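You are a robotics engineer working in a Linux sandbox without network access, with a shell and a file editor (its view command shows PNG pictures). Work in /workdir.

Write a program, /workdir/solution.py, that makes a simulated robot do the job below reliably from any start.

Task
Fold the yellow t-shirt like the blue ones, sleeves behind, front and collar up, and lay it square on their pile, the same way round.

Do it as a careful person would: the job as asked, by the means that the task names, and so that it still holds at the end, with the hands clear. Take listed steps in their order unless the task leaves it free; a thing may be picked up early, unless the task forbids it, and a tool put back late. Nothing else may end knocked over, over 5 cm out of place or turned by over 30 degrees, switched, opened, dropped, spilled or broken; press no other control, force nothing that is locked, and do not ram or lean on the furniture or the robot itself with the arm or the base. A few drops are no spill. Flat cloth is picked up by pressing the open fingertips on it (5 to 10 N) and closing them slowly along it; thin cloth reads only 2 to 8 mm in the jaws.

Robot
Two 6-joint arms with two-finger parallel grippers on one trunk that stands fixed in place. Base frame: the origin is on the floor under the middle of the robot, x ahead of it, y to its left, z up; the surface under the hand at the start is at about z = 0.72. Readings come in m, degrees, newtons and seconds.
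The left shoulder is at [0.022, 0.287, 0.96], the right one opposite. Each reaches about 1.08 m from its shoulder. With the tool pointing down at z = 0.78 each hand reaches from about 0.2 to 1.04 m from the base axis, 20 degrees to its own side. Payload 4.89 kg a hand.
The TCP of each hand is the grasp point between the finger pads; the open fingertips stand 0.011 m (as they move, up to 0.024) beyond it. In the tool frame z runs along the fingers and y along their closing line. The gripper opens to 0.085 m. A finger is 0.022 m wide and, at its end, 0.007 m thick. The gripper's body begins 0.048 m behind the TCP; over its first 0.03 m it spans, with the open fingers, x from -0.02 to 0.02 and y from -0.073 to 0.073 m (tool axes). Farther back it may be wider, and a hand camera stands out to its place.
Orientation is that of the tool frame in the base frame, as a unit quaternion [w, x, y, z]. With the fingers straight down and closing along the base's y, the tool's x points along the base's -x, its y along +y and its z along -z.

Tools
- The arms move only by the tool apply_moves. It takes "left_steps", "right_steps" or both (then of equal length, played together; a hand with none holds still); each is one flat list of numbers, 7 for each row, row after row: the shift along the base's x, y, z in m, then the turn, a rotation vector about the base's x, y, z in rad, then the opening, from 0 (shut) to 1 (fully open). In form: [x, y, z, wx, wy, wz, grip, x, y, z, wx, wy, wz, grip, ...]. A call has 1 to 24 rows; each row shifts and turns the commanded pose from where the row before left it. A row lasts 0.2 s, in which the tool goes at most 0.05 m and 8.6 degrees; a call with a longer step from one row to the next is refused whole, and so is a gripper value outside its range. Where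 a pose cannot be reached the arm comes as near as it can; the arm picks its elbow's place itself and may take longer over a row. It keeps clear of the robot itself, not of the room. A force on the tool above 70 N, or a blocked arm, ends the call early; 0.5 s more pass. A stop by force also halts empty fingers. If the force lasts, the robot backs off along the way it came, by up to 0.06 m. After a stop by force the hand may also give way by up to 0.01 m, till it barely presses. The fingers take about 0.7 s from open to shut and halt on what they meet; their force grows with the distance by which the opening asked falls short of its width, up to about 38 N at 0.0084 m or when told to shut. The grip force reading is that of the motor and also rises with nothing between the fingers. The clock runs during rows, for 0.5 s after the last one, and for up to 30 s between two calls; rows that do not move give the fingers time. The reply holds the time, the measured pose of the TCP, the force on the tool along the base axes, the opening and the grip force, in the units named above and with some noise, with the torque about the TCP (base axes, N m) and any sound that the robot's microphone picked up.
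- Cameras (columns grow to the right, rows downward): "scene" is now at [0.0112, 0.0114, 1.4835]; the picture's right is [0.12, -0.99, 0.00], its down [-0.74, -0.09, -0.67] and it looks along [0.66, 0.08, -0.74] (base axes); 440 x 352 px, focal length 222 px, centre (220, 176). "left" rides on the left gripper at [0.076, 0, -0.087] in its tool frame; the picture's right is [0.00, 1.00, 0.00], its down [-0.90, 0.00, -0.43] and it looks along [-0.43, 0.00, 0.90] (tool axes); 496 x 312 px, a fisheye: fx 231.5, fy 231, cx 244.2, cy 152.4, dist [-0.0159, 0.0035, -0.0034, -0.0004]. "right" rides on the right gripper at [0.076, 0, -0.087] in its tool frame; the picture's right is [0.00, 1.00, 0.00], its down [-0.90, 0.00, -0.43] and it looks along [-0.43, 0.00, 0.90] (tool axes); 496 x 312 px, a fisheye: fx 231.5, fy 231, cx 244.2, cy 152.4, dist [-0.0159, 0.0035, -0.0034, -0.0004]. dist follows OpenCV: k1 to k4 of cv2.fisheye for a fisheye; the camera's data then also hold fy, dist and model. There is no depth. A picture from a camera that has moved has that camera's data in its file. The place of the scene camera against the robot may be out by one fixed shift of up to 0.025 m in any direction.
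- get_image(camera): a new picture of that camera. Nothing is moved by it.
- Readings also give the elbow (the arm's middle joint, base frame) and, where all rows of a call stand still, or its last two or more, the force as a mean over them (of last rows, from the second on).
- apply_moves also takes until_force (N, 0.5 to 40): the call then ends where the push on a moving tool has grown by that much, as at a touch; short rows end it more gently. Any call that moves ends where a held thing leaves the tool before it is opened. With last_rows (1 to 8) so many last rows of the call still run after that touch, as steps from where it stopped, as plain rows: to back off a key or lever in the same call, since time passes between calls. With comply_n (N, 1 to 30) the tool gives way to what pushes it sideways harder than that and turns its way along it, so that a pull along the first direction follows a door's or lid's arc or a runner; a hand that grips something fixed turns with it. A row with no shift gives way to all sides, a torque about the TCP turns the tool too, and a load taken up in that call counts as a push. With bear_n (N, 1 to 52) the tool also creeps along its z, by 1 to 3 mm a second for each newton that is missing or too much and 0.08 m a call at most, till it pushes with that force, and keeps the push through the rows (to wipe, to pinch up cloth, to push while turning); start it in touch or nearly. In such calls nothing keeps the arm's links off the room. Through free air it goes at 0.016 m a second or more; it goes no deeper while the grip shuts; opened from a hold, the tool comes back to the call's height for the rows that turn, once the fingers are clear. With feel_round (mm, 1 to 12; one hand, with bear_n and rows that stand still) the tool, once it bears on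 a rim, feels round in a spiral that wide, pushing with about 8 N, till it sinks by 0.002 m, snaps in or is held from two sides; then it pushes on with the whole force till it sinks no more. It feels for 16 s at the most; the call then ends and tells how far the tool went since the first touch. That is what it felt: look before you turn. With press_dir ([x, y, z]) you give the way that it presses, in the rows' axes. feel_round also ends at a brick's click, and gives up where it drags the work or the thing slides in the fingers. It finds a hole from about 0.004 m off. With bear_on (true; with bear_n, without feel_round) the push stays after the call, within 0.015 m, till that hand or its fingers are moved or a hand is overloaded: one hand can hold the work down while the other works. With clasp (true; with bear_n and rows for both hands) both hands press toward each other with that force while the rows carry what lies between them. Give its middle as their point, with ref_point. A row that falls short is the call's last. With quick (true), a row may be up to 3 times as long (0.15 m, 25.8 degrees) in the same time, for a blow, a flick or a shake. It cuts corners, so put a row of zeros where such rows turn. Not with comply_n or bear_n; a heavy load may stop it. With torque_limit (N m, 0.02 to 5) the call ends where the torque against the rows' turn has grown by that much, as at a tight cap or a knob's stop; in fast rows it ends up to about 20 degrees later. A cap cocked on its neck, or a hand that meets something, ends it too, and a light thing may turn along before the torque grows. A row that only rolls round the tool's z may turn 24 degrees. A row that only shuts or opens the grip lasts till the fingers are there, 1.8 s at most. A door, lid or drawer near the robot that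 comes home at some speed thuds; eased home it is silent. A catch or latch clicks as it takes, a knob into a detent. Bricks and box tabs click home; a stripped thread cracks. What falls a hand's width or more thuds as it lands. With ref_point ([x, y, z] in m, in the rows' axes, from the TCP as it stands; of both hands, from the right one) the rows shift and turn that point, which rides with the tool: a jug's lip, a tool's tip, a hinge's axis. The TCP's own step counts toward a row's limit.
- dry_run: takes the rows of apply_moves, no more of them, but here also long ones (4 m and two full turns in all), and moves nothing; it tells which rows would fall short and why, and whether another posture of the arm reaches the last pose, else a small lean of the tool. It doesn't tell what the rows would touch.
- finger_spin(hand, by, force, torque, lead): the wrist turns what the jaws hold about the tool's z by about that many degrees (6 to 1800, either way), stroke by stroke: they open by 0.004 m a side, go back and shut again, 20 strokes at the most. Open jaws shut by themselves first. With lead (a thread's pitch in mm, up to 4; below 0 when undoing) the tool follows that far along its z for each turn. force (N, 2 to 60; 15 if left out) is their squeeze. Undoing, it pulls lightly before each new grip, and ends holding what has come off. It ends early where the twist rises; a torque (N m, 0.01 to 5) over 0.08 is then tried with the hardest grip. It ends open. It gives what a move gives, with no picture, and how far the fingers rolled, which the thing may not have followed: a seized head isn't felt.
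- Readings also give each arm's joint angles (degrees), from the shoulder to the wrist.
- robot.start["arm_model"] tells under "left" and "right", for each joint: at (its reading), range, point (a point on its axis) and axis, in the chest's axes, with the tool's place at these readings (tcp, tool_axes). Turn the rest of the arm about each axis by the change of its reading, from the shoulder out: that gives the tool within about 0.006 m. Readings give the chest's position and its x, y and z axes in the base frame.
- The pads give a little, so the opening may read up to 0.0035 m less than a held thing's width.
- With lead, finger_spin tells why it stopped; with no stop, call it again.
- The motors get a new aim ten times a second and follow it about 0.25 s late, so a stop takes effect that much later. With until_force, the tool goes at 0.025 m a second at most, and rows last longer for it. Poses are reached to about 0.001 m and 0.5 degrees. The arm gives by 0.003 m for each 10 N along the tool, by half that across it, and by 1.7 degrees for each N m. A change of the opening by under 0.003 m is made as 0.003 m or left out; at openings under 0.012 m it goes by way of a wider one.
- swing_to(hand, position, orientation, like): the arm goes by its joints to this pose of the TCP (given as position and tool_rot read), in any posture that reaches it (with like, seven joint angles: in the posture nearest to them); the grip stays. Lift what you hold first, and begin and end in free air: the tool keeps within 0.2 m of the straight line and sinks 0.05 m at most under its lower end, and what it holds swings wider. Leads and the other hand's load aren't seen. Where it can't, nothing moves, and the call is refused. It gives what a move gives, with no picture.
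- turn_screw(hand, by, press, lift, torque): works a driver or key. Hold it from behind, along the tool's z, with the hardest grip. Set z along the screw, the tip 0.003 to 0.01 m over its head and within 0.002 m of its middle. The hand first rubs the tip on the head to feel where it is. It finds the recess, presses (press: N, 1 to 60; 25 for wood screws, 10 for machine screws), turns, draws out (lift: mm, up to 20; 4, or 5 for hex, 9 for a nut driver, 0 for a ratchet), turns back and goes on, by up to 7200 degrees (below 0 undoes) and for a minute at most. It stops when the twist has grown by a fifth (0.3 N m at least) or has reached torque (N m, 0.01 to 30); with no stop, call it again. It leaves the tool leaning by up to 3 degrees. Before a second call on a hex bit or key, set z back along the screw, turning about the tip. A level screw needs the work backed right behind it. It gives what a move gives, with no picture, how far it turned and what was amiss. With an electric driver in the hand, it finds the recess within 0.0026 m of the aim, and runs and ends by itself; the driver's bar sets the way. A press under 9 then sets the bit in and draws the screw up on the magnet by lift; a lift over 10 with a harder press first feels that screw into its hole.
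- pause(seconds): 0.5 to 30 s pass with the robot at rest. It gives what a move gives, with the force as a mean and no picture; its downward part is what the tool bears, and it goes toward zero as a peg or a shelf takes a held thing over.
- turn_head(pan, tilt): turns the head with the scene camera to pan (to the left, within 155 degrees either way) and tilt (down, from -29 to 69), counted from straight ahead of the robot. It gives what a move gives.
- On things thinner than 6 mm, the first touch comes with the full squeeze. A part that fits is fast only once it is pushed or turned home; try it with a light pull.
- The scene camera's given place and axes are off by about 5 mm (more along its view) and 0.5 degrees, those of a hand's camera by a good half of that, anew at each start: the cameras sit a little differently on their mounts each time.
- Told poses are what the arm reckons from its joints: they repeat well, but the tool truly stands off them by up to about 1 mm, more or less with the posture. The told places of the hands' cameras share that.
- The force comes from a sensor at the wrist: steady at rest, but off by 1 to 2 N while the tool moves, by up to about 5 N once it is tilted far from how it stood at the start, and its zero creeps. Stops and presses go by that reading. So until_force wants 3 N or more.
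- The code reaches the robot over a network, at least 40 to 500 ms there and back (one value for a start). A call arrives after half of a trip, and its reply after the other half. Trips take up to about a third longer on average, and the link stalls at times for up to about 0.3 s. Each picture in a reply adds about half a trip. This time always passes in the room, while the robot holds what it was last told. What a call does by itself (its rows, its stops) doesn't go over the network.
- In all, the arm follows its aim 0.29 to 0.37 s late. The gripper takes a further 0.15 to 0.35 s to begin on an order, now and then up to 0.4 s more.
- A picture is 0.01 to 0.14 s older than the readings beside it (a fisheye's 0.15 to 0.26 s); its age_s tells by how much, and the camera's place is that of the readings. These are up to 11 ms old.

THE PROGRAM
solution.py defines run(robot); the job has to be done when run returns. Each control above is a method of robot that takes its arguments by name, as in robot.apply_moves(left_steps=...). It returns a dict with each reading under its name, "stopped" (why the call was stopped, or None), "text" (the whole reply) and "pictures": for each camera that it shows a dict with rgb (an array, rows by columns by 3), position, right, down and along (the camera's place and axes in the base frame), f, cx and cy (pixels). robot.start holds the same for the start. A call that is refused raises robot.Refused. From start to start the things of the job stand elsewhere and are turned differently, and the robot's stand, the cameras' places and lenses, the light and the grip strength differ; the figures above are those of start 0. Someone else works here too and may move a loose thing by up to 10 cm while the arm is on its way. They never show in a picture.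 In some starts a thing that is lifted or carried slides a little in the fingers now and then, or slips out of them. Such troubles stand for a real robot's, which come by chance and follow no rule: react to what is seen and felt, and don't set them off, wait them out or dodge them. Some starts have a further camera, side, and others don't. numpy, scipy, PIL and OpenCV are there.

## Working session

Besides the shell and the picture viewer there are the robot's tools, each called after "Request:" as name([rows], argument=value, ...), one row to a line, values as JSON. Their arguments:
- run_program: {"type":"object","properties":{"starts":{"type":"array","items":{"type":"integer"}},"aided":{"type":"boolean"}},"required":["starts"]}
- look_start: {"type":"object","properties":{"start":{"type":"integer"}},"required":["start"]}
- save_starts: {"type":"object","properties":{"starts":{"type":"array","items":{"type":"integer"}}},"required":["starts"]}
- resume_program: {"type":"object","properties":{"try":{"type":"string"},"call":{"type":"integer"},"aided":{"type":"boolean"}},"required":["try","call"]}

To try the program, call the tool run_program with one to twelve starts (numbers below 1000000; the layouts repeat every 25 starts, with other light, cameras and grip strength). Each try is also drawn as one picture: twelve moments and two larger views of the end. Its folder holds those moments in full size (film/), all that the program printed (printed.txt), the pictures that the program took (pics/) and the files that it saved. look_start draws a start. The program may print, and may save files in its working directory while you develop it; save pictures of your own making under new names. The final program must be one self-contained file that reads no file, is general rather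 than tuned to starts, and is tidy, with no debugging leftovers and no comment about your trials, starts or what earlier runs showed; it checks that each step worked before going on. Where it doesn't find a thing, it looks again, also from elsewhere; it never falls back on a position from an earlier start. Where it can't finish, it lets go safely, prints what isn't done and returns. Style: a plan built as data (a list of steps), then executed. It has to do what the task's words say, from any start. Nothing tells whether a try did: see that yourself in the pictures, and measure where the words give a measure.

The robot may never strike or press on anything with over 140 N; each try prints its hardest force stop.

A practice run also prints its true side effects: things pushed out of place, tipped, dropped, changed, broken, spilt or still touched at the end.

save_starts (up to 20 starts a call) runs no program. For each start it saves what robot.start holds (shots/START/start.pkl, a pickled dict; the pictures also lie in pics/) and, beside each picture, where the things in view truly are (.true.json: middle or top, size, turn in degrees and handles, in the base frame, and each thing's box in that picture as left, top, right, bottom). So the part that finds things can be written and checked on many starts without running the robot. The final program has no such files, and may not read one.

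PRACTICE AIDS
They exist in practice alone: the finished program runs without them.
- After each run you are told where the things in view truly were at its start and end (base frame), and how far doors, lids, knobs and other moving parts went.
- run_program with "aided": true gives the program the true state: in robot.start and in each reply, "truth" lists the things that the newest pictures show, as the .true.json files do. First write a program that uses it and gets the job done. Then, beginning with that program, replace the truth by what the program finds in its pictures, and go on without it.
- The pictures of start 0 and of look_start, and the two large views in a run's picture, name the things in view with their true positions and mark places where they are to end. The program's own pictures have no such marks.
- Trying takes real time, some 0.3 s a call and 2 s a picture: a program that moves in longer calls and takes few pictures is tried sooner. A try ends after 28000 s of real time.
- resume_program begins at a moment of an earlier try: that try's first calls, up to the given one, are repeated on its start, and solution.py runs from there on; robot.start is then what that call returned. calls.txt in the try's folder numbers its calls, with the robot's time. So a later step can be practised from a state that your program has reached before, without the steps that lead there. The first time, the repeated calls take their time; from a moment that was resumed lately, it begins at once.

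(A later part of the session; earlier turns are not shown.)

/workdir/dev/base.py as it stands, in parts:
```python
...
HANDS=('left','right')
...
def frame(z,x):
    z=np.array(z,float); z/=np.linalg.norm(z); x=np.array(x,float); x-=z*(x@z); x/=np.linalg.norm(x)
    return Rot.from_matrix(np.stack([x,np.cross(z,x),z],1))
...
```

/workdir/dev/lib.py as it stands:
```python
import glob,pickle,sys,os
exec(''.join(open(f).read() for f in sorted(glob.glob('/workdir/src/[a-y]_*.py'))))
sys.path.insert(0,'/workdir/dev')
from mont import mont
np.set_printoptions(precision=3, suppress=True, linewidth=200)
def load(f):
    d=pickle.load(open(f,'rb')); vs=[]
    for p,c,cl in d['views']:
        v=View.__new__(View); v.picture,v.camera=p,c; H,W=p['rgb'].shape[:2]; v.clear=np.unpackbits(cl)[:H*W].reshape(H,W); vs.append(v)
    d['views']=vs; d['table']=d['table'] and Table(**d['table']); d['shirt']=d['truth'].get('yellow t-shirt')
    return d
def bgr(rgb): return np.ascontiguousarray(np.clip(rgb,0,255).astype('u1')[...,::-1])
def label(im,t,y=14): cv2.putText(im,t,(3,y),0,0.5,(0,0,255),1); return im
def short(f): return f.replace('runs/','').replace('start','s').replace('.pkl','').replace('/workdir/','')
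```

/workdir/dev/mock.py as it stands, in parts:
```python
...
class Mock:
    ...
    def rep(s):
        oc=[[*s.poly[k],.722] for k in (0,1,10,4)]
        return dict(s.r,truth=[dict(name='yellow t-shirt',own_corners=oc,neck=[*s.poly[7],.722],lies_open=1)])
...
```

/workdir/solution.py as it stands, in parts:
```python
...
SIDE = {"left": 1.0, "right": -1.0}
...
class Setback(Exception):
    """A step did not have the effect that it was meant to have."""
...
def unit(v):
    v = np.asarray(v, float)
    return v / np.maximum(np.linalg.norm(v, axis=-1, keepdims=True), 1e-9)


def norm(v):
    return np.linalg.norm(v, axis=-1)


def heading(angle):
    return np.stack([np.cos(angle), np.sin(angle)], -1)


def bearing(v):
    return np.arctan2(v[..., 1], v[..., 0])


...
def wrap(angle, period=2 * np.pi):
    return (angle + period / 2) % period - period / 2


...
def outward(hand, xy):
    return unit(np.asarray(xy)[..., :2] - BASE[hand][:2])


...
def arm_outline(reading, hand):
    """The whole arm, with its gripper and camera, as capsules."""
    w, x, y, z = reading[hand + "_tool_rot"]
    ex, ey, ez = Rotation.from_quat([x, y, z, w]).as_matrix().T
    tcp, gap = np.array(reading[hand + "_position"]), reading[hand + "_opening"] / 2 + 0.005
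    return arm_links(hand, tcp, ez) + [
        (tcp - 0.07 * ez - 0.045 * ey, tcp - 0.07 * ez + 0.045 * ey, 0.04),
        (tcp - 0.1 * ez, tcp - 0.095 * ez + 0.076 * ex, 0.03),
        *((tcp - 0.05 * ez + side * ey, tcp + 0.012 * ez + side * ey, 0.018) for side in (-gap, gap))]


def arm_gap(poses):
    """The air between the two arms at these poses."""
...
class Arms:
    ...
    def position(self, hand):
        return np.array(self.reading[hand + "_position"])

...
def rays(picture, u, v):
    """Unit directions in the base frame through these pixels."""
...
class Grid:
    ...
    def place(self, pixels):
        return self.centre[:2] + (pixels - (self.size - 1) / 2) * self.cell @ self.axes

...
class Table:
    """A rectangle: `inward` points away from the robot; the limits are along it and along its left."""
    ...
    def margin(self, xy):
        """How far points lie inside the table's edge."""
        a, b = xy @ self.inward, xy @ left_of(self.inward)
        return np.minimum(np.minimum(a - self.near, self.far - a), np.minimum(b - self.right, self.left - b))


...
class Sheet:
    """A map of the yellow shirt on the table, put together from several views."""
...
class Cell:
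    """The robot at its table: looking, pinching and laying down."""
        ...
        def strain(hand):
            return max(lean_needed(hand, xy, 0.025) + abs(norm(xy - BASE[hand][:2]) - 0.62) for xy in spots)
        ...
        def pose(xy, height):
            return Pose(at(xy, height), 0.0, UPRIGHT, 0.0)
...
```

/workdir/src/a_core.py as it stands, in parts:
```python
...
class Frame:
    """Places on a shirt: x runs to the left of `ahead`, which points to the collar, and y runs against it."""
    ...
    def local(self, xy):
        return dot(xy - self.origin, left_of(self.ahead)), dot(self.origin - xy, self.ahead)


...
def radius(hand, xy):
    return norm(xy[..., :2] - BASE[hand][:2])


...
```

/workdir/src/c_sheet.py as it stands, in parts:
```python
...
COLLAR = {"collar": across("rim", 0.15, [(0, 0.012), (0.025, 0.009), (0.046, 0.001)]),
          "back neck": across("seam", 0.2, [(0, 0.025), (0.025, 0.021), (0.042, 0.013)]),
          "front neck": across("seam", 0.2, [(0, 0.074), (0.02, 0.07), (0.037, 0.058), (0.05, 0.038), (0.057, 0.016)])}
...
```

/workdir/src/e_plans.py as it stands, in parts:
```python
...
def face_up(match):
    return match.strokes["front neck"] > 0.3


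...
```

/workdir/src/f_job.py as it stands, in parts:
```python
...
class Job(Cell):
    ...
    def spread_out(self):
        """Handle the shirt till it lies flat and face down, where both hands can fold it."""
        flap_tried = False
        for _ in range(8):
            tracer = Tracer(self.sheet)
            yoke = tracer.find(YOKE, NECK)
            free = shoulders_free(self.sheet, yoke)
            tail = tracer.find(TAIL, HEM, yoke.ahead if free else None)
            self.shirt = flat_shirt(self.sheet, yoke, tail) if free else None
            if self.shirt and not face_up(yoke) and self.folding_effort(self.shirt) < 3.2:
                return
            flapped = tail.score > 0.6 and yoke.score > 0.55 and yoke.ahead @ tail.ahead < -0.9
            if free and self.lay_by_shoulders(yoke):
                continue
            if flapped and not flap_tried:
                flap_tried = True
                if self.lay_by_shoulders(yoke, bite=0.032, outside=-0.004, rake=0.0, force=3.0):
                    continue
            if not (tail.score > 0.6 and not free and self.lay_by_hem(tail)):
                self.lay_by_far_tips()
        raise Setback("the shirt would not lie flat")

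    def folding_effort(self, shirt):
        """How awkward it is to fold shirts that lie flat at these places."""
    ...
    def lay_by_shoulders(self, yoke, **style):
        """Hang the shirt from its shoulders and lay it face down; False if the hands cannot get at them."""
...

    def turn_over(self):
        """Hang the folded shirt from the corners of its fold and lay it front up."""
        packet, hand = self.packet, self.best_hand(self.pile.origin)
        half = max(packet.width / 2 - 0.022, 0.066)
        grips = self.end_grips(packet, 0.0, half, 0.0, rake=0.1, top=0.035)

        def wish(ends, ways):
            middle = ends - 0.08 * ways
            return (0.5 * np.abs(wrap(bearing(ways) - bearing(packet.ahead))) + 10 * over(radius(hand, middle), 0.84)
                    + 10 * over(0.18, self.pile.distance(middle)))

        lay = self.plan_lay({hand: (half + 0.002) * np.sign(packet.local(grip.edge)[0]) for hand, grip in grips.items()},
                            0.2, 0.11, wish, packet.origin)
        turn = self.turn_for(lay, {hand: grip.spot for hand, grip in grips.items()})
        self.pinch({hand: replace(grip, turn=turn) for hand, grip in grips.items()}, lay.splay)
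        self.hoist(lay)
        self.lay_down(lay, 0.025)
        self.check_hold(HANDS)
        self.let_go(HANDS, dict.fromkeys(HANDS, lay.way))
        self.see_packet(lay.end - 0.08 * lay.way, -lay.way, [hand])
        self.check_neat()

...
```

```bash
cd /workdir && mkdir -p old/dev && mv dev/exp*.py dev/base.py dev/mock.py old/dev/ 2>/dev/null; cat dev/t_plan.py; python3 -c "
import pickle;d=pickle.load(open('dev/layouts.pkl','rb'));print(type(d), d[0] if not isinstance(d,dict) else list(d.items())[0])"
cat > dev/hooks.py <<'EOF'

# ======== development hooks
import pickle, time, traceback, builtins
np.set_printoptions(precision=3, suppress=True, linewidth=200)
def log(*a):
    with open('log.txt','a') as f: builtins.print(*a,file=f)
def print(*a): log('PRINT',*a); builtins.print(*a)
class Spy:
    def __init__(s,robot):
        s._r=robot; s.start=robot.start; s.Refused=robot.Refused; s.truth={}; s.n=0; s.t=robot.start.get('t',0); s.keep(robot.start); s.t0=time.time()
    def keep(s,rep):
        for t in rep.get('truth') or []:
            s.truth[t['name'] if 'size' not in t else 'pile%.2f'%t['centre'][2]]=t
    def __getattr__(s,name):
        f=getattr(s._r,name)
        def call(**kw):
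            try: rep=f(**kw)
            except s.Refused as e: log('REFUSED',str(e)[:300]); raise
            s.n+=1; s.keep(rep); s.t=rep.get('t',s.t)
            who='/'.join(x.name for x in traceback.extract_stack()[-9:-1] if x.name not in('play','move','run','call','<module>','press','wrapped'))[-44:]
            if name=='get_image': log(' ',s.n,'pic',kw['camera'])
            else: log(' ',s.n,f"{s.t:.1f}",who,*[f"{h[0]}{np.array(rep[h+'_position'])} F{np.array(rep[h+'_force'])} o{rep[h+'_opening']*1000:.1f}" for h in HANDS if h+'_steps' in kw],(rep.get('stopped') or '')[:90],*[l[:170] for l in rep['text'].split('\n') if l and not l.startswith(('t:','left_','right_','chest','head','stopped')) and 'joints allow' not in l])
            return rep
        return call
    def shirt(s): return s.truth.get('yellow t-shirt')
SAVED=[0]; SPY=[None]
def save(cell,tag,views,**extra):
    SAVED[0]+=1; r=cell.robot
    log('SAVE',SAVED[0],tag,'call',r.n,{k:(np.round(v,3).tolist()) for k,v in (r.shirt() or {}).items() if k in('own_corners','lies_open','neck','top_z')})
    pickle.dump(dict(tag=tag,views=[(v.picture,v.camera,np.packbits(v.clear)) for v in views],truth=dict(r.truth),table=cell.table and vars(cell.table),pile=cell.pile and vars(cell.pile),reading={k:v for k,v in cell.arms.reading.items() if k not in('pictures','text')},n=r.n,**extra),open(f'v{SAVED[0]:02d}_{tag}.pkl','wb'))
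def show(v):
    if isinstance(v,np.ndarray): return np.array2string(v) if v.size<9 else '..'
    if isinstance(v,(float,np.floating)): return f'{v:.3f}'
    if isinstance(v,Match): return f'M({show(v.origin)},{np.degrees(bearing(v.ahead)):.0f},s{v.score:.2f} '+' '.join(f'{(k if isinstance(k,str) else k[0])[:5]}{x:.2f}' for k,x in v.strokes.items())+')'
    if isinstance(v,Box): return f'B({show(v.origin)},{np.degrees(bearing(v.ahead)):.1f},{v.width:.3f}x{v.length:.3f},h{v.height:.3f})'
    if isinstance(v,Frame): return f'F({show(v.origin)},{np.degrees(bearing(v.ahead)):.1f})'
    if isinstance(v,(Lay,Grip,Table)): return type(v).__name__+'('+' '.join(f'{k}={show(x)}' for k,x in vars(v).items())+')'
    if isinstance(v,dict): return '{'+' '.join(f'{k}:{show(x)}' for k,x in v.items())+'}'
    if isinstance(v,(list,tuple)): return '['+' '.join(map(show,v))+']'
    return str(v) if isinstance(v,(str,int,bool,np.bool_,type(None))) else '_'
def watch(owner,name,args=True,result=True):
    f=owner[name] if isinstance(owner,dict) else getattr(owner,name)
    def wrapped(*a,**k):
        if args: log(f'> [{SPY[0].n} {SPY[0].t:.0f}s]',name,*[x for x in map(show,a) if x!='_'],show(k) if k else '')
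        out=f(*a,**k)
        if result: log('<',name,show(out))
        return out
    if isinstance(owner,dict): owner[name]=wrapped
    else: setattr(owner,name,wrapped)
    return wrapped
_sheet=Sheet.__init__
def _init(self,views,centre,table,height=0.004):
    self.views,self.level=list(views),height; _sheet(self,views,centre,table,height)
Sheet.__init__=_init
_see=Cell.see
def wrapped(self,*a,**k):
    out=_see(self,*a,**k); st=[x.name for x in traceback.extract_stack()[:-1] if x.name not in('wrapped','see_packet','see_in_place','lay_out')]
    save(self,st[-1],out.views,centre=out.grid.centre,level=out.level); log('  area %.3f hidden %d'%(out.area,len(out.hidden))); return out
Cell.see=wrapped
_packet=Job.see_packet
def wrapped(self,*a,**k): _packet(self,*a,**k); log('  PACKET',show(self.packet))
Job.see_packet=wrapped
_mp=measure_pile
def measure_pile(view,centre,height,table):
    out=_mp(view,centre,height,table); log('PILE',show(out),[(k,np.round(t['centre'],3).tolist(),round(t.get('yaw_deg',t.get('turn',0))+90,1)) for k,t in SPY[0].truth.items() if k.startswith('pile')]); return out
_ph=pile_height
def pile_height(views,centre):
    SAVED[0]+=0; pickle.dump(dict(views=[(v.picture,v.camera,np.packbits(v.clear)) for v in views],truth=dict(SPY[0].truth),table=None,centre=centre),open(f'pile{SPY[0].n}.pkl','wb')); return _ph(views,centre)
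def _setback(self,*a):
    Exception.__init__(self,*a); log('SETBACK',a,[f'{x.name}:{x.lineno}' for x in traceback.extract_stack()[-6:-1]])
Setback.__init__=_setback
for _n in WATCHED if 'WATCHED' in globals() else 'lay_by_shoulders lay_by_hem lay_by_far_tips trail pinch fold_flap fold_over slide hoist'.split(): watch(Job,_n,result=False)
for _n in ['pull_taut']: watch(Job,_n,args=False)
for _n in 'flat_shirt shoulders_free faults find_table plan_approach'.split(): watch(globals(),_n,args=False)
watch(Tracer,'find',args=False)
for _s in PLAN: _s.action=watch({_s.action.__name__:_s.action},_s.action.__name__,result=False)
_run=run
def run(robot):
    SPY[0]=spy=Spy(robot)
    try: (globals().get('experiment') or _run)(spy)
    except Exception: log(traceback.format_exc()); builtins.print(traceback.format_exc()[-900:])
    log('END',spy.n,spy.t); builtins.print('t',round(spy.t),'calls',spy.n)
EOF
cat > dev/mk.sh <<'EOF'
#!/bin/bash
cd /workdir; cat src/[a-z]_*.py dev/hooks.py "$@" > solution.py; python3 -m py_compile solution.py
EOF
dev/mk.sh; python3 -c "
import json;print(json.load(open('shots/9/pics/000_scene.true.json')))"; ls shots
```

```text
exec(open('/workdir/dev/lib.py').read())
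import time
L=pickle.load(open('dev/layouts.pkl','rb'))
L[9]=dict(table=vars(Table(heading(np.radians(-45)),.48,1.225,-.8,.6)),pile=np.array([.148,-.877]),ahead=heading(np.radians(-59)))
L[7]=dict(table=vars(Table(heading(np.radians(45)),.433,1.18,-.84,.557)),pile=np.array([.9,.14]),ahead=heading(np.radians(25)))
L[10]=dict(table=vars(Table(heading(np.radians(45)),.48,1.23,-.65,.75)),pile=np.array([.88,.11]),ahead=heading(np.radians(65)))
L[12]['table'].update(right=-.65,left=.75)
for n in sorted(L):
    d=L[n]; j=Job.__new__(Job); j.table=Table(**d['table']); j.pile=Box(d['pile'],d['ahead'],.18,.214,.042); o=[]; t=time.time()
    for sg in (1,-1):
        lay=j.plan_lay({h:sg*0.127*SIDE[h] for h in HANDS},0.36,0.159,lambda e,w:j.folding_effort(Frame(e+0.07*w,w)),np.array([.65,0]))
        o.append('%s %4d r%.2f c%.1f f%.1f'%(lay.end.round(2),np.degrees(bearing(lay.way)),lay.run,lay.cost,j.folding_effort(Frame(lay.end+0.07*lay.way,lay.way))))
    pk=Box(lay.end-0.1*lay.way,-lay.way,.19,.228); h=j.best_hand(j.pile.origin); op=[]
    for s in (1,-1):
        st,c=plan_approach(j,pk,h,s); op.append((c+plan_slide(j,h,pk,st)[2],c,s,st))
    tot,c,s,st=min(op,key=lambda x:x[0])
    print(n,' | '.join(o),'|',h[0],s,'c%.1f %.1f'%(c,tot),st.origin.round(2),'veer %d'%np.degrees(wrap(bearing(st.ahead)-bearing(j.pile.ahead))),'rtip %.2f'%radius(h,st.fold_corner(s)),'t%.1f'%(time.time()-t))
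<class 'dict'> (0, {'heap': array([ 0.6757554 , -0.03844604]), 'table': {'inward': array([0.99993688, 0.01123544]), 'near': np.float64(0.48028078411485553), 'far': np.float64(1.2552807841148557), 'right': np.float64(-0.7610360254105997), 'left': np.float64(0.6489639745894014)}, 'pile': array([ 0.777, -0.357]), 'ahead': array([ 0.93358043, -0.35836795])})
{'time_s': 0.0, 'things': [{'name': 'yellow t-shirt', 'centre': [0.36, -0.562, 0.745], 'corners': [[0.274, -0.645, 0.738], [0.494, -0.581, 0.724], [0.44, -0.46, 0.741], [0.255, -0.563, 0.731]], 'top_z': 0.793, 'own_corners': [[0.313, -0.514, 0.722], [0.341, -0.578, 0.747], [0.403, -0.491, 0.721], [0.289, -0.599, 0.721]], 'lies_open': 0.21, 'neck': [0.461, -0.564, 0.721], 'box': [198, 158, 218, 186]}]}
0
1
10
11
12
13
14
15
16
17
18
19
2
20
21
22
23
24
3
4
5
6
7
8
9
```

```bash
cd /workdir && cat > dev/mock.py <<'EOF'
import sys,pickle,time,os,json
exec(open('/workdir/solution.py').read())
L=pickle.load(open('/workdir/dev/layouts.pkl','rb'))
L[9]=dict(table=vars(Table(heading(np.radians(-45)),.48,1.225,-.8,.6)),pile=np.array([.148,-.877]),ahead=heading(np.radians(-59)))
L[7]=dict(table=vars(Table(heading(np.radians(45)),.433,1.18,-.84,.557)),pile=np.array([.9,.14]),ahead=heading(np.radians(25)))
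L[10]=dict(table=vars(Table(heading(np.radians(45)),.48,1.23,-.65,.75)),pile=np.array([.88,.11]),ahead=heading(np.radians(65)))
L[12]['table'].update(right=-.65,left=.75)
HALF=np.array([(0,.012),(.025,.009),(.046,0),(.137,.045),(.248,.108),(.203,.188),(.162,.176),(.159,.43),(0,.43)])
TEE=np.vstack([HALF,(HALF*[-1,1])[::-1]])
def texture(poly,up,seams,col=(215,185,50)):
    px=lambda p:np.round((np.asarray(p)+[.4,.1])*1000).astype(np.int32)
    m=np.zeros((800,800),'u1'); cv2.fillPoly(m,[px(poly)],1); t=np.zeros((800,800,3),'u1'); t[:]=col
    for k,s in {**YOKE,**TAIL}.items():
        n=k if isinstance(k,str) else k[0]
        if s.kind=='seam' and n in seams and (up or n!='front neck'): cv2.polylines(t,[px(s.points)],False,tuple(int(c*.7) for c in col),3)
    return t,m
ALL=('back neck','front neck','armhole','stitch')
rect=lambda w,a,b:[(-w,a),(w,a),(w,b),(-w,b)]
class Mock:
    class Refused(Exception): pass
    def __init__(s,n):
        s.start=pickle.load(open(f'/workdir/shots/{n}/start.pkl','rb')); d=L[n]
        s.table=Table(**d['table']); s.pile=Frame(d['pile']+.11*d['ahead'],d['ahead']); s.ptex=texture(rect(.09,0,.215),1,ALL[:2],(120,160,200))
        s.r={k:v for k,v in s.start.items() if k!='pictures'}; s.r['text']=''
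        c=np.array(json.load(open(f'/workdir/shots/{n}/pics/000_scene.true.json'))['things'][0]['centre'][:2])
        s.set(Frame(c,heading(1.)),rect(.08,-.09,.1),0,()); s.held={h:False for h in HANDS}
    def set(s,frame,poly,up,seams,z=0.724): s.frame,s.poly,s.up,s.seams,s.z=frame,np.array(poly),up,seams,z; s.tex=texture(poly,up,seams)
    def R(s,h): w,x,y,z=s.r[h+'_tool_rot']; return Rotation.from_quat([x,y,z,w])
    def rep(s): return dict(s.r)
    def apply_moves(s,left_steps=None,right_steps=None,quick=False,until_force=None,bear_n=None,**kw):
        s.r['stopped']=None; steps={h:np.array(v).reshape(-1,7) for h,v in (('left',left_steps),('right',right_steps)) if v}
        assert len({len(v) for v in steps.values()})==1 and len(next(iter(steps.values())))<=24
        for i in range(len(next(iter(steps.values())))):
            for h,rows in steps.items():
                r=rows[i]; assert norm(r[:3])<=(.15 if quick else .05) and np.degrees(norm(r[3:6]))<=(25.8 if quick else 8.6) and 0<=r[6]<=1
                p=np.array(s.r[h+'_position'])+r[:3]; R=Rotation.from_rotvec(r[3:6])*s.R(h); x,y,z,w=R.as_quat(); ax=R.apply([0,0,1]); tip=p+SHUT_TIPS*ax
                st=strain(h,tip,unit(ax[:2])*np.arccos(min(1,-ax[2])))
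                if st>0.02: builtins.print('  REACH',s.r['t'],h,p,st)
                if tip[2]<0.705: builtins.print('  LOW',s.r['t'],h,tip)
                if radius(h,p)<0.33: builtins.print('  NEAR',s.r['t'],h,tip)
                rel=wrap(bearing(-R.apply([1,0,0])[:2])-bearing(outward(h,p))-SIDE[h]*0.2)
                if abs(rel)>2.9: builtins.print('  J6',s.r['t'],h,rel)
                s.r[h+'_position']=list(p); s.r[h+'_tool_rot']=[w,x,y,z]; s.r[h+'_opening']=max(r[6]*.085,.003)
                if until_force and r[2]<-.003 and tip[2]<0.724: s.r['stopped']='touch'
            ax={h:s.R(h).apply([0,0,1]) for h in HANDS}
            g=arm_gap({h:s.r[h+'_position']+SHUT_TIPS*ax[h] for h in HANDS},{h:unit(ax[h][:2])*np.arccos(min(1,-ax[h][2])) for h in HANDS})
            if g<0.003: builtins.print('  GAP',round(s.r['t'],1),round(float(g),3),[x.name for x in traceback.extract_stack()[-8:-4]])
            s.r['t']+=0.2*(4 if until_force else 1)
        s.r['t']+=0.7; return s.rep()
    def turn_head(s,**kw): return s.rep()
    def pause(s,seconds): return s.rep()
    def get_image(s,camera):
        p=dict(s.start['pictures'][camera]); s.r['t']+=.3
        if camera in HANDS:
            R=s.R(camera); p.update(position=np.array(s.r[camera+'_position'])+R.apply([.076,0,-.087]),right=R.apply([0,1,0]),down=R.apply([-.9036,0,-.4283]),along=R.apply([-.4283,0,.9036]))
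        H,W=p['rgb'].shape[:2]; d=rays(p,*np.meshgrid(np.arange(W)*1.,np.arange(H)*1.))
        on=lambda z:np.asarray(p['position'])[:2]+d[...,:2]*((z-p['position'][2])/np.minimum(d[...,2],-1e-3))[...,None]
        rgb=np.where((s.table.margin(on(.72))>0)[...,None],(150,150,152),(110,100,85)).astype('u1')
        for fr,(t,m),z in ((s.pile,s.ptex,.762),(s.frame,s.tex,s.z)):
            x,y=fr.local(on(z)); u,v=((x+.4)*1000).astype('f4'),((y+.1)*1000).astype('f4')
            rgb=np.where(cv2.remap(m,u,v,cv2.INTER_NEAREST)[...,None]>0,cv2.remap(cv2.GaussianBlur(t,(0,0),1),u,v,cv2.INTER_LINEAR),rgb)
        p['rgb']=rgb
        return dict(s.rep(),pictures={camera:p})
def caller(): return [x.name for x in traceback.extract_stack()]
_ld=Cell.lay_down
def wrapped(self,lay,low=0.012):
    _ld(self,lay,low); c=caller(); m=SPY[0]._r
    if 'trail' in c: m.set(Frame(lay.end,lay.way),rect(.06,-.03,.44),0,())
    elif 'turn_over' in c: m.set(Frame(lay.end-.195*lay.way,-lay.way),rect(.093,0,.228),1,ALL[:2],.73)
    elif 'lay_by_shoulders' in c: m.set(Frame(lay.end+.07*lay.way,lay.way),TEE,0,ALL)
    else:
        a=heading(bearing(lay.way)+RNG.choice([0.5,-.5,2.6,3.7])); m.set(Frame(lay.end-.14*lay.way+.16*a,a),np.clip(TEE,-1,[1,.3]),RNG.integers(2),ALL)
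Cell.lay_down=wrapped
_fo=Cell.fold_over
def wrapped(self,targets,peak,height):
    m=SPY[0]._r; x=m.frame.local(self.arms.pose[list(targets)[0]].position[:2])[0]; _fo(self,targets,peak,height)
    if len(targets)==2: m.set(m.frame,rect(.09,0,.21),0,(),.73)
    else:
        p=m.poly.copy(); sg=np.sign(x); first=(p[:,0]*sg).max()>.2; p[:,0]=sg*np.minimum(p[:,0]*sg,np.where(p[:,1]>.4,.15 if first else .088,.088)); m.set(m.frame,p,0,ALL)
Cell.fold_over=wrapped
_sl=Cell.slide
def wrapped(self,hand,spot,stops):
    _sl(self,hand,spot,stops); m=SPY[0]._r; x,y=m.frame.local(spot); end,turn=stops[-1]; f=Frame(end,heading(bearing(m.frame.ahead)+turn)); m.frame=Frame(f.place(-x,-y),f.ahead)
Cell.slide=wrapped
_dr=PLAN[-2].action
def wrapped(job): _dr(job); m=SPY[0]._r; m.frame=m.pile; m.z=.772
PLAN[-2].action=wrapped
os.makedirs('/tmp/mock',exist_ok=True)
for n in map(int,sys.argv[1:]):
    os.makedirs(f'/tmp/mock/{n}',exist_ok=True); os.chdir(f'/tmp/mock/{n}'); os.system('rm -f *'); SAVED[0]=0; RNG=np.random.default_rng(n)
    m=Mock(n); builtins.print('== start',n); t=time.process_time(); run(m); builtins.print('cpu',round(time.process_time()-t))
EOF
nproc; timeout 500 python3 dev/mock.py 0 2>&1 | tail -40
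```

```text
2
== start 0
Could not fold the first sleeve behind: the side did not fold straight.
Could not fold the first sleeve behind: the side did not fold straight.
Could not fold the first sleeve behind: the side did not fold straight.
Could not fold the first sleeve behind: the side did not fold straight.
Could not fold the first sleeve behind: the side did not fold straight.
Could not fold the first sleeve behind: the side did not fold straight.
Could not fold the first sleeve behind: the side did not fold straight.
Not done: fold the first sleeve behind; fold the second sleeve behind; fold the hem up; turn the shirt front up; line it up beside the pile; draw it onto the pile; see that it lies square.
t 271 calls 156
cpu 18
```

```bash
cd /workdir && head -90 /tmp/mock/0/log.txt | cut -c1-250
```

```text
> [0 0s] survey 
  1 1.9 survey/look/travel/travel l[0.723 0.089 1.149] F[0. 0. 0.] o85.0 r[ 0.744 -0.149  1.143] F[0. 0. 0.] o85.0 
  2 pic left
  3 pic right
< find_table Table(inward=[1.    0.011] near=0.480 far=1.255 right=-0.761 left=0.649)
  4 4.6 survey/find_pile/look/travel/travel l[0.54  0.42  1.085] F[0. 0. 0.] o85.0 r[ 0.778 -0.243  1.003] F[0. 0. 0.] o85.0 
  5 pic right
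  6 6.4 survey/find_pile/look/travel/travel l[0.54  0.42  1.085] F[0. 0. 0.] o85.0 r[ 0.788 -0.352  1.003] F[0. 0. 0.] o85.0 
  7 pic right
PILE B([ 0.779 -0.358],-21.1,0.182x0.217,h0.042) []
> [7 7s] spread_out 
< find M([0.789 0.038],-5,s0.18 colla0.10 back 0.00 front-0.00 shoul0.00 shoul0.92 armho0.00 armho-0.00)
< shoulders_free False
< find M([0.423 0.211],145,s0.32 hem0.47 stitc0.03 flank0.88 flank0.00)
> [7 7s] lay_by_far_tips 
> [7 7s] trail [ 0.671 -0.04 ] 0.420 
> [7 7s] pinch {right:Grip(edge=[ 0.685 -0.161] inward=[-0.184  0.983] bite=0.035 rake=0.070 top=0.040 outside=0.012 turn=0.000 force=4.500)} 
  8 8.8 trail/pinch/squeeze/travel/travel l[0.54  0.42  1.085] F[0. 0. 0.] o85.0 r[ 0.683 -0.152  0.783] F[0. 0. 0.] o47.0 
  9 11.9 lay_by_far_tips/trail/pinch/squeeze r[ 0.683 -0.152  0.738] F[0. 0. 0.] o47.0 touch
  10 13.6 lay_by_far_tips/trail/pinch/squeeze r[ 0.679 -0.129  0.738] F[0. 0. 0.] o3.0 
> [10 14s] hoist Lay(end=[0.588 0.188] way=[-0.309  0.951] run=0.470 hang=0.420 offsets={right:0.000} splay=0.000 cost=0.011) 
  11 17.7 lay_by_far_tips/trail/hoist r[ 0.733 -0.26   1.205] F[0. 0. 0.] o3.0 
  12 22.0 lay_by_far_tips/trail/lay_down r[0.585 0.196 0.755] F[0. 0. 0.] o3.0 
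  13 25.1 lay_by_far_tips/see/look/travel/travel l[0.721 0.12  1.103] F[0. 0. 0.] o85.0 r[ 0.725 -0.085  1.103] F[0. 0. 0.] o85.0 
  14 pic left
  15 pic right
SAVE 1 lay_by_far_tips call 15 {}
  area 0.055 hidden 0
> [15 26s] trail [0.588 0.188] 0.470 
> [15 26s] pinch {right:Grip(edge=[ 0.668 -0.247] inward=[0.427 0.904] bite=0.035 rake=0.070 top=0.020 outside=0.012 turn=0.000 force=4.500)} 
  16 28.0 trail/pinch/squeeze/travel/travel l[0.54  0.42  1.085] F[0. 0. 0.] o85.0 r[ 0.672 -0.238  0.763] F[0. 0. 0.] o47.0 
  17 30.3 lay_by_far_tips/trail/pinch/squeeze r[ 0.672 -0.238  0.738] F[0. 0. 0.] o47.0 touch
  18 32.0 lay_by_far_tips/trail/pinch/squeeze r[ 0.682 -0.217  0.738] F[0. 0. 0.] o3.0 
> [18 32s] hoist Lay(end=[ 0.612 -0.288] way=[-0.105 -0.995] run=0.526 hang=0.470 offsets={right:0.000} splay=0.000 cost=0.260) 
  19 36.7 lay_by_far_tips/trail/hoist r[0.659 0.227 1.251] F[0. 0. 0.] o3.0 
  20 41.2 lay_by_far_tips/trail/lay_down r[ 0.612 -0.296  0.755] F[0. 0. 0.] o3.0 
  21 43.3 lay_by_far_tips/see/look/travel/travel l[0.658 0.044 1.043] F[0. 0. 0.] o85.0 
  22 pic left
SAVE 2 lay_by_far_tips call 22 {}
  area 0.049 hidden 141
> [22 44s] pinch {left:Grip(edge=[0.601 0.154] inward=[ 0.621 -0.784] bite=0.035 rake=0.070 top=0.020 outside=0.012 turn=0.000 force=4.500)} 
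  23 45.9 lay_by_far_tips/pinch/squeeze/travel/travel l[0.607 0.146 0.763] F[0. 0. 0.] o47.0 
  24 48.2 spread_out/lay_by_far_tips/pinch/squeeze l[0.607 0.146 0.738] F[0. 0. 0.] o47.0 touch
  25 49.9 spread_out/lay_by_far_tips/pinch/squeeze l[0.622 0.128 0.738] F[0. 0. 0.] o3.0 
> [25 50s] hoist Lay(end=[0.863 0.062] way=[1. 0.] run=0.347 hang=0.310 offsets={left:0.202 right:-0.202} splay=0. cost=0.053) 
  26 53.0 spread_out/lay_by_far_tips/hoist l[0.515 0.264 1.095] F[0. 0. 0.] o3.0 r[ 0.515 -0.139  1.095] F[0. 0. 0.] o3.0 
  27 61.7 spread_out/lay_by_far_tips/pull_taut l[0.515 0.314 1.095] F[0. 0. 0.] o3.0 r[ 0.515 -0.189  1.095] F[0. 0. 0.] o3.0 
< pull_taut Lay(end=[0.863 0.062] way=[1. 0.] run=0.347 hang=0.310 offsets={left:0.247 right:-0.247} splay=0. cost=0.053)
  28 65.6 spread_out/lay_by_far_tips/lay_down l[0.87  0.31  0.756] F[0. 0. 0.] o3.0 r[ 0.869 -0.185  0.756] F[0. 0. 0.] o3.0 
  29 68.7 lay_by_far_tips/see/look/travel/travel l[0.763 0.165 1.109] F[0. 0. 0.] o85.0 r[ 0.746 -0.058  1.116] F[0. 0. 0.] o85.0 
  30 pic left
  31 pic right
SAVE 3 lay_by_far_tips call 31 {}
  area 0.103 hidden 0
< find M([ 0.586 -0.022],-150,s1.08 colla0.88 back 0.90 front0.93 shoul0.91 shoul0.88 armho0.91 armho0.90)
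< shoulders_free True
< find M([ 0.473 -0.081],-149,s0.53 hem0.79 stitc0.04 flank0.66 flank0.75)
< flat_shirt None
> [31 69s] lay_by_shoulders M([ 0.586 -0.022],-150,s1.08 colla0.88 back 0.90 front0.93 shoul0.91 shoul0.88 armho0.91 armho0.90) 
> [31 69s] pinch {left:Grip(edge=[0.559 0.107] inward=[0.866 0.5  ] bite=0.030 rake=0.070 top=0.015 outside=0.012 turn=-0.524 force=4.500) right:Grip(edge=[ 0.684 -0.109] inward=[0.866 0.5  ] bite=0.030 rake=0.070 top=0.015 outside=0.012 turn=-0.524 
  32 72.6 lay_out/pinch/squeeze/travel/travel l[0.565 0.111 0.759] F[0. 0. 0.] o42.0 r[ 0.69  -0.106  0.759] F[0. 0. 0.] o42.0 
  33 74.9 lay_by_shoulders/lay_out/pinch/squeeze l[0.565 0.111 0.739] F[0. 0. 0.] o42.0 touch
  34 77.2 lay_by_shoulders/lay_out/pinch/squeeze r[ 0.69  -0.106  0.739] F[0. 0. 0.] o42.0 touch
  35 78.9 lay_by_shoulders/lay_out/pinch/squeeze l[0.583 0.121 0.738] F[0. 0. 0.] o3.0 r[ 0.708 -0.095  0.738] F[0. 0. 0.] o3.0 
> [35 79s] hoist Lay(end=[0.863 0.038] way=[1. 0.] run=0.402 hang=0.359 offsets={left:0.127 right:-0.127} splay=0. cost=0.207) 
  36 83.0 spread_out/lay_by_shoulders/lay_out/hoist l[0.46  0.165 1.144] F[0. 0. 0.] o3.0 r[ 0.46  -0.089  1.144] F[0. 0. 0.] o3.0 
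  37 87.3 spread_out/lay_by_shoulders/lay_out/lay_down l[0.868 0.165 0.756] F[0. 0. 0.] o3.0 r[ 0.866 -0.091  0.756] F[0. 0. 0.] o3.0 
  38 91.0 lay_out/see/look/travel/travel l[0.772 0.147 1.103] F[0. 0. 0.] o85.0 r[ 0.752 -0.086  1.109] F[0. 0. 0.] o85.0 
  39 pic left
  40 pic right
SAVE 4 lay_by_shoulders call 40 {}
  area 0.145 hidden 0
< find M([0.934 0.037],0,s0.90 colla0.84 back 0.84 front-0.00 shoul0.96 shoul0.94 armho0.91 armho0.90)
< shoulders_free True
< find M([0.934 0.041],1,s0.93 hem0.95 stitc0.95 flank0.96 flank0.86)
< flat_shirt F([0.934 0.037],0.0)
> [40 92s] fold_side 1 0.012 
> [40 92s] fold_flap 1 0.140 0.232 0.087 0.026 0.012 
> [40 92s] pinch {left:Grip(edge=[0.794 0.269] inward=[ 0. -1.] bite=0.026 rake=0.070 top=0.015 outside=0.012 turn=0.000 force=4.500)} 
  41 93.9 fold_flap/pinch/squeeze/travel/travel l[0.794 0.263 0.759] F[0. 0. 0.] o38.0 r[ 0.54  -0.42   1.085] F[0. 0. 0.] o85.0 
  42 96.2 fold_side/fold_flap/pinch/squeeze l[0.794 0.263 0.739] F[0. 0. 0.] o38.0 touch
  43 97.9 fold_side/fold_flap/pinch/squeeze l[0.794 0.244 0.738] F[0. 0. 0.] o3.0 
> [43 98s] fold_over {left:[0.786 0.01 ]} 0.065 0.012 
  44 100.2 fold_side/fold_flap/fold_over l[0.786 0.001 0.755] F[0. 0. 0.] o3.0 
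  45 103.3 see_in_place/see/look/travel/travel l[0.744 0.138 1.109] F[0. 0. 0.] o85.0 r[ 0.751 -0.063  1.109] F[0. 0. 0.] o85.0 
  46 pic left
  47 pic right
SAVE 5 fold_flap call 47 {}
  area 0.144 hidden 0
< find M([0.932 0.037],-2,s0.54 colla0.85 back 0.89 front-0.00 shoul0.94 shoul0.93)
```

```bash
cd /workdir && sed -i 's/Cell\.lay_down/Job.lay_down/g; s/Cell\.fold_over/Job.fold_over/g; s/Cell\.slide/Job.slide/g' dev/mock.py && (timeout 550 python3 dev/mock.py 0 3 7 9 11 2>&1 | tail -40 > /tmp/m1.txt & timeout 550 python3 dev/mock.py 10 12 21 2 16 2>&1 | tail -40 >/tmp/m2.txt; wait; cat /tmp/m1.txt /tmp/m2.txt)
```

```text
== start 0
The yellow shirt lies folded on the pile.
t 207 calls 98
cpu 9
== start 3
Could not spread the shirt out: the shirt would not lie flat.
Could not spread the shirt out: the shirt would not lie flat.
Could not spread the shirt out: the shirt would not lie flat.
Could not spread the shirt out: the shirt would not lie flat.
Could not spread the shirt out: the shirt would not lie flat.
Could not spread the shirt out: the shirt would not lie flat.
Could not spread the shirt out: the shirt would not lie flat.
Not done: spread the shirt out; fold the first sleeve behind; fold the second sleeve behind; fold the hem up; turn the shirt front up; line it up beside the pile; draw it onto the pile; see that it lies square.
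t 1308 calls 544
cpu 62
== start 7
The yellow shirt lies folded on the pile.
t 217 calls 99
cpu 10
== start 9
The yellow shirt lies folded on the pile.
t 225 calls 100
cpu 11
== start 11
The yellow shirt lies folded on the pile.
t 208 calls 98
cpu 10
== start 10
Could not find the shirt and the pile: the pile of blue shirts is not to be seen.
Could not find the shirt and the pile: the pile of blue shirts is not to be seen.
Could not find the shirt and the pile: the pile of blue shirts is not to be seen.
Could not find the shirt and the pile: the pile of blue shirts is not to be seen.
Could not find the shirt and the pile: the pile of blue shirts is not to be seen.
Could not find the shirt and the pile: the pile of blue shirts is not to be seen.
Could not find the shirt and the pile: the pile of blue shirts is not to be seen.
Not done: find the shirt and the pile; spread the shirt out; fold the first sleeve behind; fold the second sleeve behind; fold the hem up; turn the shirt front up; line it up beside the pile; draw it onto the pile; see that it lies square.
t 26 calls 103
cpu 10
== start 12
  NEAR 231.19999999999746 left [0.363 0.533 0.96 ]
  NEAR 232.09999999999744 left [0.363 0.533 0.94 ]
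  NEAR 232.29999999999742 left [0.363 0.533 0.92 ]
The yellow shirt lies folded on the pile.
t 270 calls 114
cpu 11
== start 21
Could not spread the shirt out: the shirt would not lie flat.
Could not spread the shirt out: the shirt would not lie flat.
Could not spread the shirt out: the shirt would not lie flat.
Could not spread the shirt out: the shirt would not lie flat.
Could not spread the shirt out: the shirt would not lie flat.
Could not spread the shirt out: the shirt would not lie flat.
Could not spread the shirt out: the shirt would not lie flat.
Not done: spread the shirt out; fold the first sleeve behind; fold the second sleeve behind; fold the hem up; turn the shirt front up; line it up beside the pile; draw it onto the pile; see that it lies square.
t 1313 calls 545
cpu 61
== start 2
The yellow shirt lies folded on the pile.
t 206 calls 97
cpu 11
Traceback (most recent call last):
  File "/workdir/dev/mock.py", line 91, in <module>
    m=Mock(n); builtins.print('== start',n); t=time.process_time(); run(m); builtins.print('cpu',round(time.process_time()-t))
  File "/workdir/dev/mock.py", line 22, in __init__
    s.start=pickle.load(open(f'/workdir/shots/{n}/start.pkl','rb')); d=L[n]
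                                                                       ~^^^
KeyError: 16
```

```bash
cd /workdir && python3 - <<'EOF'
import re
p='src/f_job.py'; s=open(p).read()
s=s.replace('''        flap_tried = False
        for _ in range(8):''','''        flap_tried = placed = False
        for _ in range(8):''')
s=s.replace('''self.folding_effort(self.shirt) < 3.2:''','''self.folding_effort(self.shirt) < (5.0 if placed else 2.5):''')
s=s.replace('''            if free and self.lay_by_shoulders(yoke):
                continue''','''            if placed := free and self.lay_by_shoulders(yoke):
                continue''')
s=s.replace('''                if self.lay_by_shoulders(yoke, bite=0.032, outside=-0.004, rake=0.0, force=3.0):''','''                if placed := self.lay_by_shoulders(yoke, bite=0.032, outside=-0.004, rake=0.0, force=3.0):''')
open(p,'w').write(s)
p='dev/hooks.py'; s=open(p).read()
s=s.replace('''        def call(**kw):
''','''        def call(**kw):
            if s.t-s.start.get('t',0)>globals().get('LIMIT',1e9): raise TimeoutError
''')
s=s.replace('''    except Exception: log(''','''    except TimeoutError: print('time limit')
    except Exception: log(''')
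open(p,'w').write(s)
EOF
echo "LIMIT=260" > dev/lim.py; dev/mk.sh dev/lim.py; timeout 550 python3 dev/mock.py 3 21 2>&1 | tail
```

```text
== start 3
The yellow shirt lies folded on the pile.
t 203 calls 97
cpu 11
== start 21
The yellow shirt lies folded on the pile.
t 214 calls 98
cpu 10
```

Request:
run_program(starts=[0,1,2,3,4,5,6,7,8,9,10,11], aided=true)

```text
start 0: the program ran to its end; ended at 260 s after 115 calls; force stops 0; side effects: none; picture: runs/023_start0/film.png
truly, at the start (base frame, m): yellow t-shirt middle [0.673, -0.036, 0.745], its own corners (two of the hem, then the upper outer ends) [[0.608, -0.018, 0.722], [0.665, -0.06, 0.747], [0.674, 0.047, 0.721], [0.631, -0.104, 0.721]], the middle of its top edge [0.761, 0.014, 0.721], 21% lying open; folded blue t-shirt middle [0.777, -0.357, 0.751], turned -111.0 degrees; folded blue t-shirt middle [0.775, -0.349, 0.73], turned -114.0 degrees
truly, at the end (base frame, m): yellow t-shirt middle [0.715, 0.011, 0.724], its own corners (two of the hem, then the upper outer ends) [[0.941, 0.164, 0.723], [0.94, -0.137, 0.733], [0.624, -0.167, 0.721], [0.632, 0.188, 0.721]], the middle of its top edge [0.518, 0.012, 0.722], 93% lying open; folded blue t-shirt middle [0.775, -0.349, 0.73], turned -114.0 degrees; folded blue t-shirt middle [0.777, -0.357, 0.751], turned -111.0 degrees
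Could not spread the shirt out: the shirt would not lie flat.
time limit
t 260 calls 115

start 1: the program ran to its end; ended at 262 s after 114 calls; force stops 0; side effects: child tee is still touched; picture: runs/023_start1/film.png
truly, at the start (base frame, m): yellow t-shirt middle [0.612, 0.037, 0.745], its own corners (two of the hem, then the upper outer ends) [[0.546, 0.026, 0.722], [0.614, 0.012, 0.747], [0.579, 0.114, 0.721], [0.602, -0.042, 0.721]], the middle of its top edge [0.672, 0.119, 0.721], 21% lying open; folded blue t-shirt middle [0.639, -0.362, 0.751], turned -115.0 degrees; folded blue t-shirt middle [0.637, -0.353, 0.73], turned -118.0 degrees
truly, at the end (base frame, m): yellow t-shirt middle [0.646, 0.042, 0.725], its own corners (two of the hem, then the upper outer ends) [[0.873, 0.199, 0.728], [0.86, -0.115, 0.733], [0.568, -0.15, 0.721], [0.559, 0.209, 0.722]], the middle of its top edge [0.475, 0.038, 0.725], 86% lying open; folded blue t-shirt middle [0.637, -0.353, 0.73], turned -118.0 degrees; folded blue t-shirt middle [0.639, -0.362, 0.751], turned -115.0 degrees
Could not spread the shirt out: the shirt would not lie flat.
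time limit
t 262 calls 114

start 2: the program ran to its end; ended at 264 s after 115 calls; force stops 0; side effects: child tee is still touched; picture: runs/023_start2/film.png
truly, at the start (base frame, m): yellow t-shirt middle [0.614, -0.133, 0.745], its own corners (two of the hem, then the upper outer ends) [[0.549, -0.151, 0.722], [0.619, -0.157, 0.747], [0.572, -0.061, 0.721], [0.612, -0.213, 0.721]], the middle of its top edge [0.664, -0.045, 0.721], 20% lying open; folded blue t-shirt middle [0.597, -0.465, 0.751], turned -105.0 degrees; folded blue t-shirt middle [0.595, -0.463, 0.73], turned -108.0 degrees
truly, at the end (base frame, m): yellow t-shirt middle [0.439, -0.011, 0.974], its own corners (two of the hem, then the upper outer ends) [[0.412, -0.138, 1.18], [0.416, 0.113, 1.168], [0.406, 0.139, 0.848], [0.41, -0.154, 0.861]], the middle of its top edge [0.434, -0.015, 0.782], 18% lying open
Could not spread the shirt out: the shirt would not lie flat.
time limit
t 264 calls 115

start 3: the program ran to its end; ended at 264 s after 110 calls; force stops 0; side effects: child tee is still touched; picture: runs/023_start3/film.png
truly, at the start (base frame, m): yellow t-shirt middle [0.8, -0.09, 0.745], its own corners (two of the hem, then the upper outer ends) [[0.735, -0.106, 0.722], [0.805, -0.114, 0.747], [0.761, -0.016, 0.721], [0.797, -0.17, 0.721]], the middle of its top edge [0.853, -0.003, 0.721], 21% lying open; folded blue t-shirt middle [0.873, -0.352, 0.751], turned -59.0 degrees; folded blue t-shirt middle [0.868, -0.353, 0.73], turned -62.0 degrees
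truly, at the end (base frame, m): yellow t-shirt middle [1.015, 0.012, 0.974], its own corners (two of the hem, then the upper outer ends) [[1.047, 0.143, 0.753], [1.037, -0.124, 0.753], [0.993, -0.173, 1.027], [1.002, 0.195, 1.035]], the middle of its top edge [0.984, 0.007, 1.105], 14% lying open
Could not spread the shirt out: the shirt would not lie flat.
time limit
t 264 calls 110

start 4: the program ran to its end; ended at 260 s after 115 calls; force stops 0; side effects: child tee is still touched; picture: runs/023_start4/film.png
truly, at the start (base frame, m): yellow t-shirt middle [0.742, -0.175, 0.745], its own corners (two of the hem, then the upper outer ends) [[0.675, -0.163, 0.722], [0.736, -0.199, 0.747], [0.735, -0.091, 0.721], [0.706, -0.246, 0.721]], the middle of its top edge [0.825, -0.117, 0.721], 21% lying open; folded blue t-shirt middle [0.691, -0.478, 0.751], turned -88.0 degrees; folded blue t-shirt middle [0.689, -0.475, 0.73], turned -91.0 degrees
truly, at the end (base frame, m): yellow t-shirt middle [0.695, 0.155, 0.725], its own corners (two of the hem, then the upper outer ends) [[0.969, 0.2, 0.722], [0.837, -0.048, 0.726], [0.551, 0.035, 0.727], [0.699, 0.342, 0.723]], the middle of its top edge [0.529, 0.234, 0.723], 89% lying open; folded blue t-shirt middle [0.689, -0.475, 0.73], turned -91.0 degrees; folded blue t-shirt middle [0.691, -0.478, 0.751], turned -88.0 degrees
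Could not spread the shirt out: the shirt would not lie flat.
time limit
t 260 calls 115

start 5: the program ran to its end; ended at 262 s after 112 calls; force stops 0; side effects: child tee is still touched; picture: runs/023_start5/film.png
truly, at the start (base frame, m): yellow t-shirt middle [0.736, -0.136, 0.745], its own corners (two of the hem, then the upper outer ends) [[0.669, -0.132, 0.722], [0.732, -0.161, 0.747], [0.721, -0.054, 0.721], [0.707, -0.211, 0.721]], the middle of its top edge [0.813, -0.071, 0.721], 21% lying open; folded blue t-shirt middle [0.783, -0.517, 0.751], turned -64.0 degrees; folded blue t-shirt middle [0.78, -0.518, 0.73], turned -66.0 degrees
truly, at the end (base frame, m): yellow t-shirt middle [0.68, 0.158, 0.726], its own corners (two of the hem, then the upper outer ends) [[0.948, 0.197, 0.722], [0.814, -0.073, 0.726], [0.512, -0.008, 0.723], [0.672, 0.351, 0.721]], the middle of its top edge [0.52, 0.23, 0.723], 90% lying open
Could not spread the shirt out: the shirt would not lie flat.
time limit
t 262 calls 112

start 6: the program ran to its end; ended at 263 s after 115 calls; force stops 0; side effects: child tee is still touched; picture: runs/023_start6/film.png
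truly, at the start (base frame, m): yellow t-shirt middle [0.749, -0.184, 0.745], its own corners (two of the hem, then the upper outer ends) [[0.686, -0.207, 0.722], [0.756, -0.208, 0.747], [0.702, -0.115, 0.721], [0.753, -0.264, 0.721]], the middle of its top edge [0.792, -0.092, 0.721], 21% lying open; folded blue t-shirt middle [0.752, -0.49, 0.751], turned -108.0 degrees; folded blue t-shirt middle [0.75, -0.485, 0.73], turned -110.0 degrees
truly, at the end (base frame, m): yellow t-shirt middle [0.976, 0.01, 0.967], its own corners (two of the hem, then the upper outer ends) [[1.042, 0.136, 0.744], [0.929, -0.117, 0.747], [0.915, -0.179, 1.022], [1.042, 0.218, 1.048]], the middle of its top edge [0.935, 0.018, 1.122], 18% lying open
Could not spread the shirt out: the shirt would not lie flat.
time limit
t 263 calls 115

start 7: the program ran to its end; ended at 264 s after 111 calls; force stops 0; side effects: child tee is still touched; picture: runs/023_start7/film.png
truly, at the start (base frame, m): yellow t-shirt middle [0.507, 0.344, 0.745], its own corners (two of the hem, then the upper outer ends) [[0.468, 0.29, 0.722], [0.527, 0.328, 0.747], [0.43, 0.375, 0.721], [0.556, 0.28, 0.721]], the middle of its top edge [0.493, 0.444, 0.721], 20% lying open
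truly, at the end (base frame, m): yellow t-shirt middle [0.504, 0.618, 0.918], its own corners (two of the hem, then the upper outer ends) [[0.533, 0.601, 1.183], [0.59, 0.657, 0.936], [0.426, 0.559, 0.721], [0.5, 0.673, 0.871]], the middle of its top edge [0.549, 0.676, 0.773], 13% lying open
Could not spread the shirt out: the right hand did not get where it was sent.
Could not spread the shirt out: the fingers caught no cloth.
Could not spread the shirt out: the right hand did not get where it was sent.
time limit
t 264 calls 111

start 8: the program ran to its end; ended at 262 s after 104 calls; force stops 0; side effects: child tee is still touched; picture: runs/023_start8/film.png
truly, at the start (base frame, m): yellow t-shirt middle [0.715, -0.007, 0.745], its own corners (two of the hem, then the upper outer ends) [[0.648, 0.001, 0.722], [0.71, -0.032, 0.747], [0.704, 0.075, 0.721], [0.683, -0.081, 0.721]], the middle of its top edge [0.795, 0.054, 0.721], 20% lying open; folded blue t-shirt middle [0.79, -0.296, 0.751], turned -64.0 degrees; folded blue t-shirt middle [0.786, -0.296, 0.73], turned -67.0 degrees
truly, at the end (base frame, m): yellow t-shirt middle [0.781, 0.091, 0.726], its own corners (two of the hem, then the upper outer ends) [[0.549, -0.029, 0.731], [0.583, 0.231, 0.739], [0.873, 0.281, 0.721], [0.851, -0.103, 0.721]], the middle of its top edge [0.949, 0.089, 0.722], 84% lying open; folded blue t-shirt middle [0.786, -0.296, 0.73], turned -67.0 degrees; folded blue t-shirt middle [0.79, -0.296, 0.751], turned -64.0 degrees
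time limit
t 262 calls 104

start 9: the program ran to its end; ended at 261 s after 97 calls; force stops 0; side effects: child tee is still touched; picture: runs/023_start9/film.png
truly, at the start (base frame, m): yellow t-shirt middle [0.36, -0.562, 0.745], its own corners (two of the hem, then the upper outer ends) [[0.313, -0.514, 0.722], [0.341, -0.578, 0.747], [0.403, -0.491, 0.721], [0.289, -0.599, 0.721]], the middle of its top edge [0.461, -0.564, 0.721], 21% lying open
truly, at the end (base frame, m): yellow t-shirt middle [0.726, -0.282, 0.725], its own corners (two of the hem, then the upper outer ends) [[0.587, -0.485, 0.722], [0.488, -0.213, 0.722], [0.775, -0.114, 0.721], [0.855, -0.408, 0.721]], the middle of its top edge [0.907, -0.222, 0.722], 91% lying open
time limit
t 261 calls 97

start 10: the program ran to its end; ended at 264 s after 103 calls; force stops 0; side effects: child tee is still touched; picture: runs/023_start10/film.png
truly, at the start (base frame, m): yellow t-shirt middle [0.612, 0.397, 0.745], its own corners (two of the hem, then the upper outer ends) [[0.573, 0.342, 0.722], [0.631, 0.381, 0.747], [0.534, 0.427, 0.721], [0.661, 0.334, 0.721]], the middle of its top edge [0.595, 0.497, 0.721], 21% lying open
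truly, at the end (base frame, m): yellow t-shirt middle [0.391, 0.416, 0.978], its own corners (two of the hem, then the upper outer ends) [[0.325, 0.264, 0.758], [0.378, 0.564, 0.757], [0.47, 0.597, 1.052], [0.41, 0.256, 1.061]], the middle of its top edge [0.428, 0.418, 1.114], 17% lying open
Could not spread the shirt out: the left hand did not get where it was sent.
time limit
t 264 calls 103

start 11: the program ran to its end; ended at 262 s after 115 calls; force stops 0; side effects: child tee is still touched; picture: runs/023_start11/film.png
truly, at the start (base frame, m): yellow t-shirt middle [0.74, 0.071, 0.745], its own corners (two of the hem, then the upper outer ends) [[0.673, 0.082, 0.722], [0.734, 0.047, 0.747], [0.732, 0.154, 0.721], [0.705, -0.001, 0.721]], the middle of its top edge [0.822, 0.129, 0.721], 20% lying open; folded blue t-shirt middle [0.875, -0.227, 0.751], turned -66.0 degrees
truly, at the end (base frame, m): yellow t-shirt middle [0.539, 0.083, 0.984], its own corners (two of the hem, then the upper outer ends) [[0.576, 0.216, 1.167], [0.573, -0.045, 1.172], [0.586, -0.054, 0.873], [0.585, 0.211, 0.875]], the middle of its top edge [0.541, 0.083, 0.793], 18% lying open
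Could not spread the shirt out: the shirt would not lie flat.
time limit
t 262 calls 115
```

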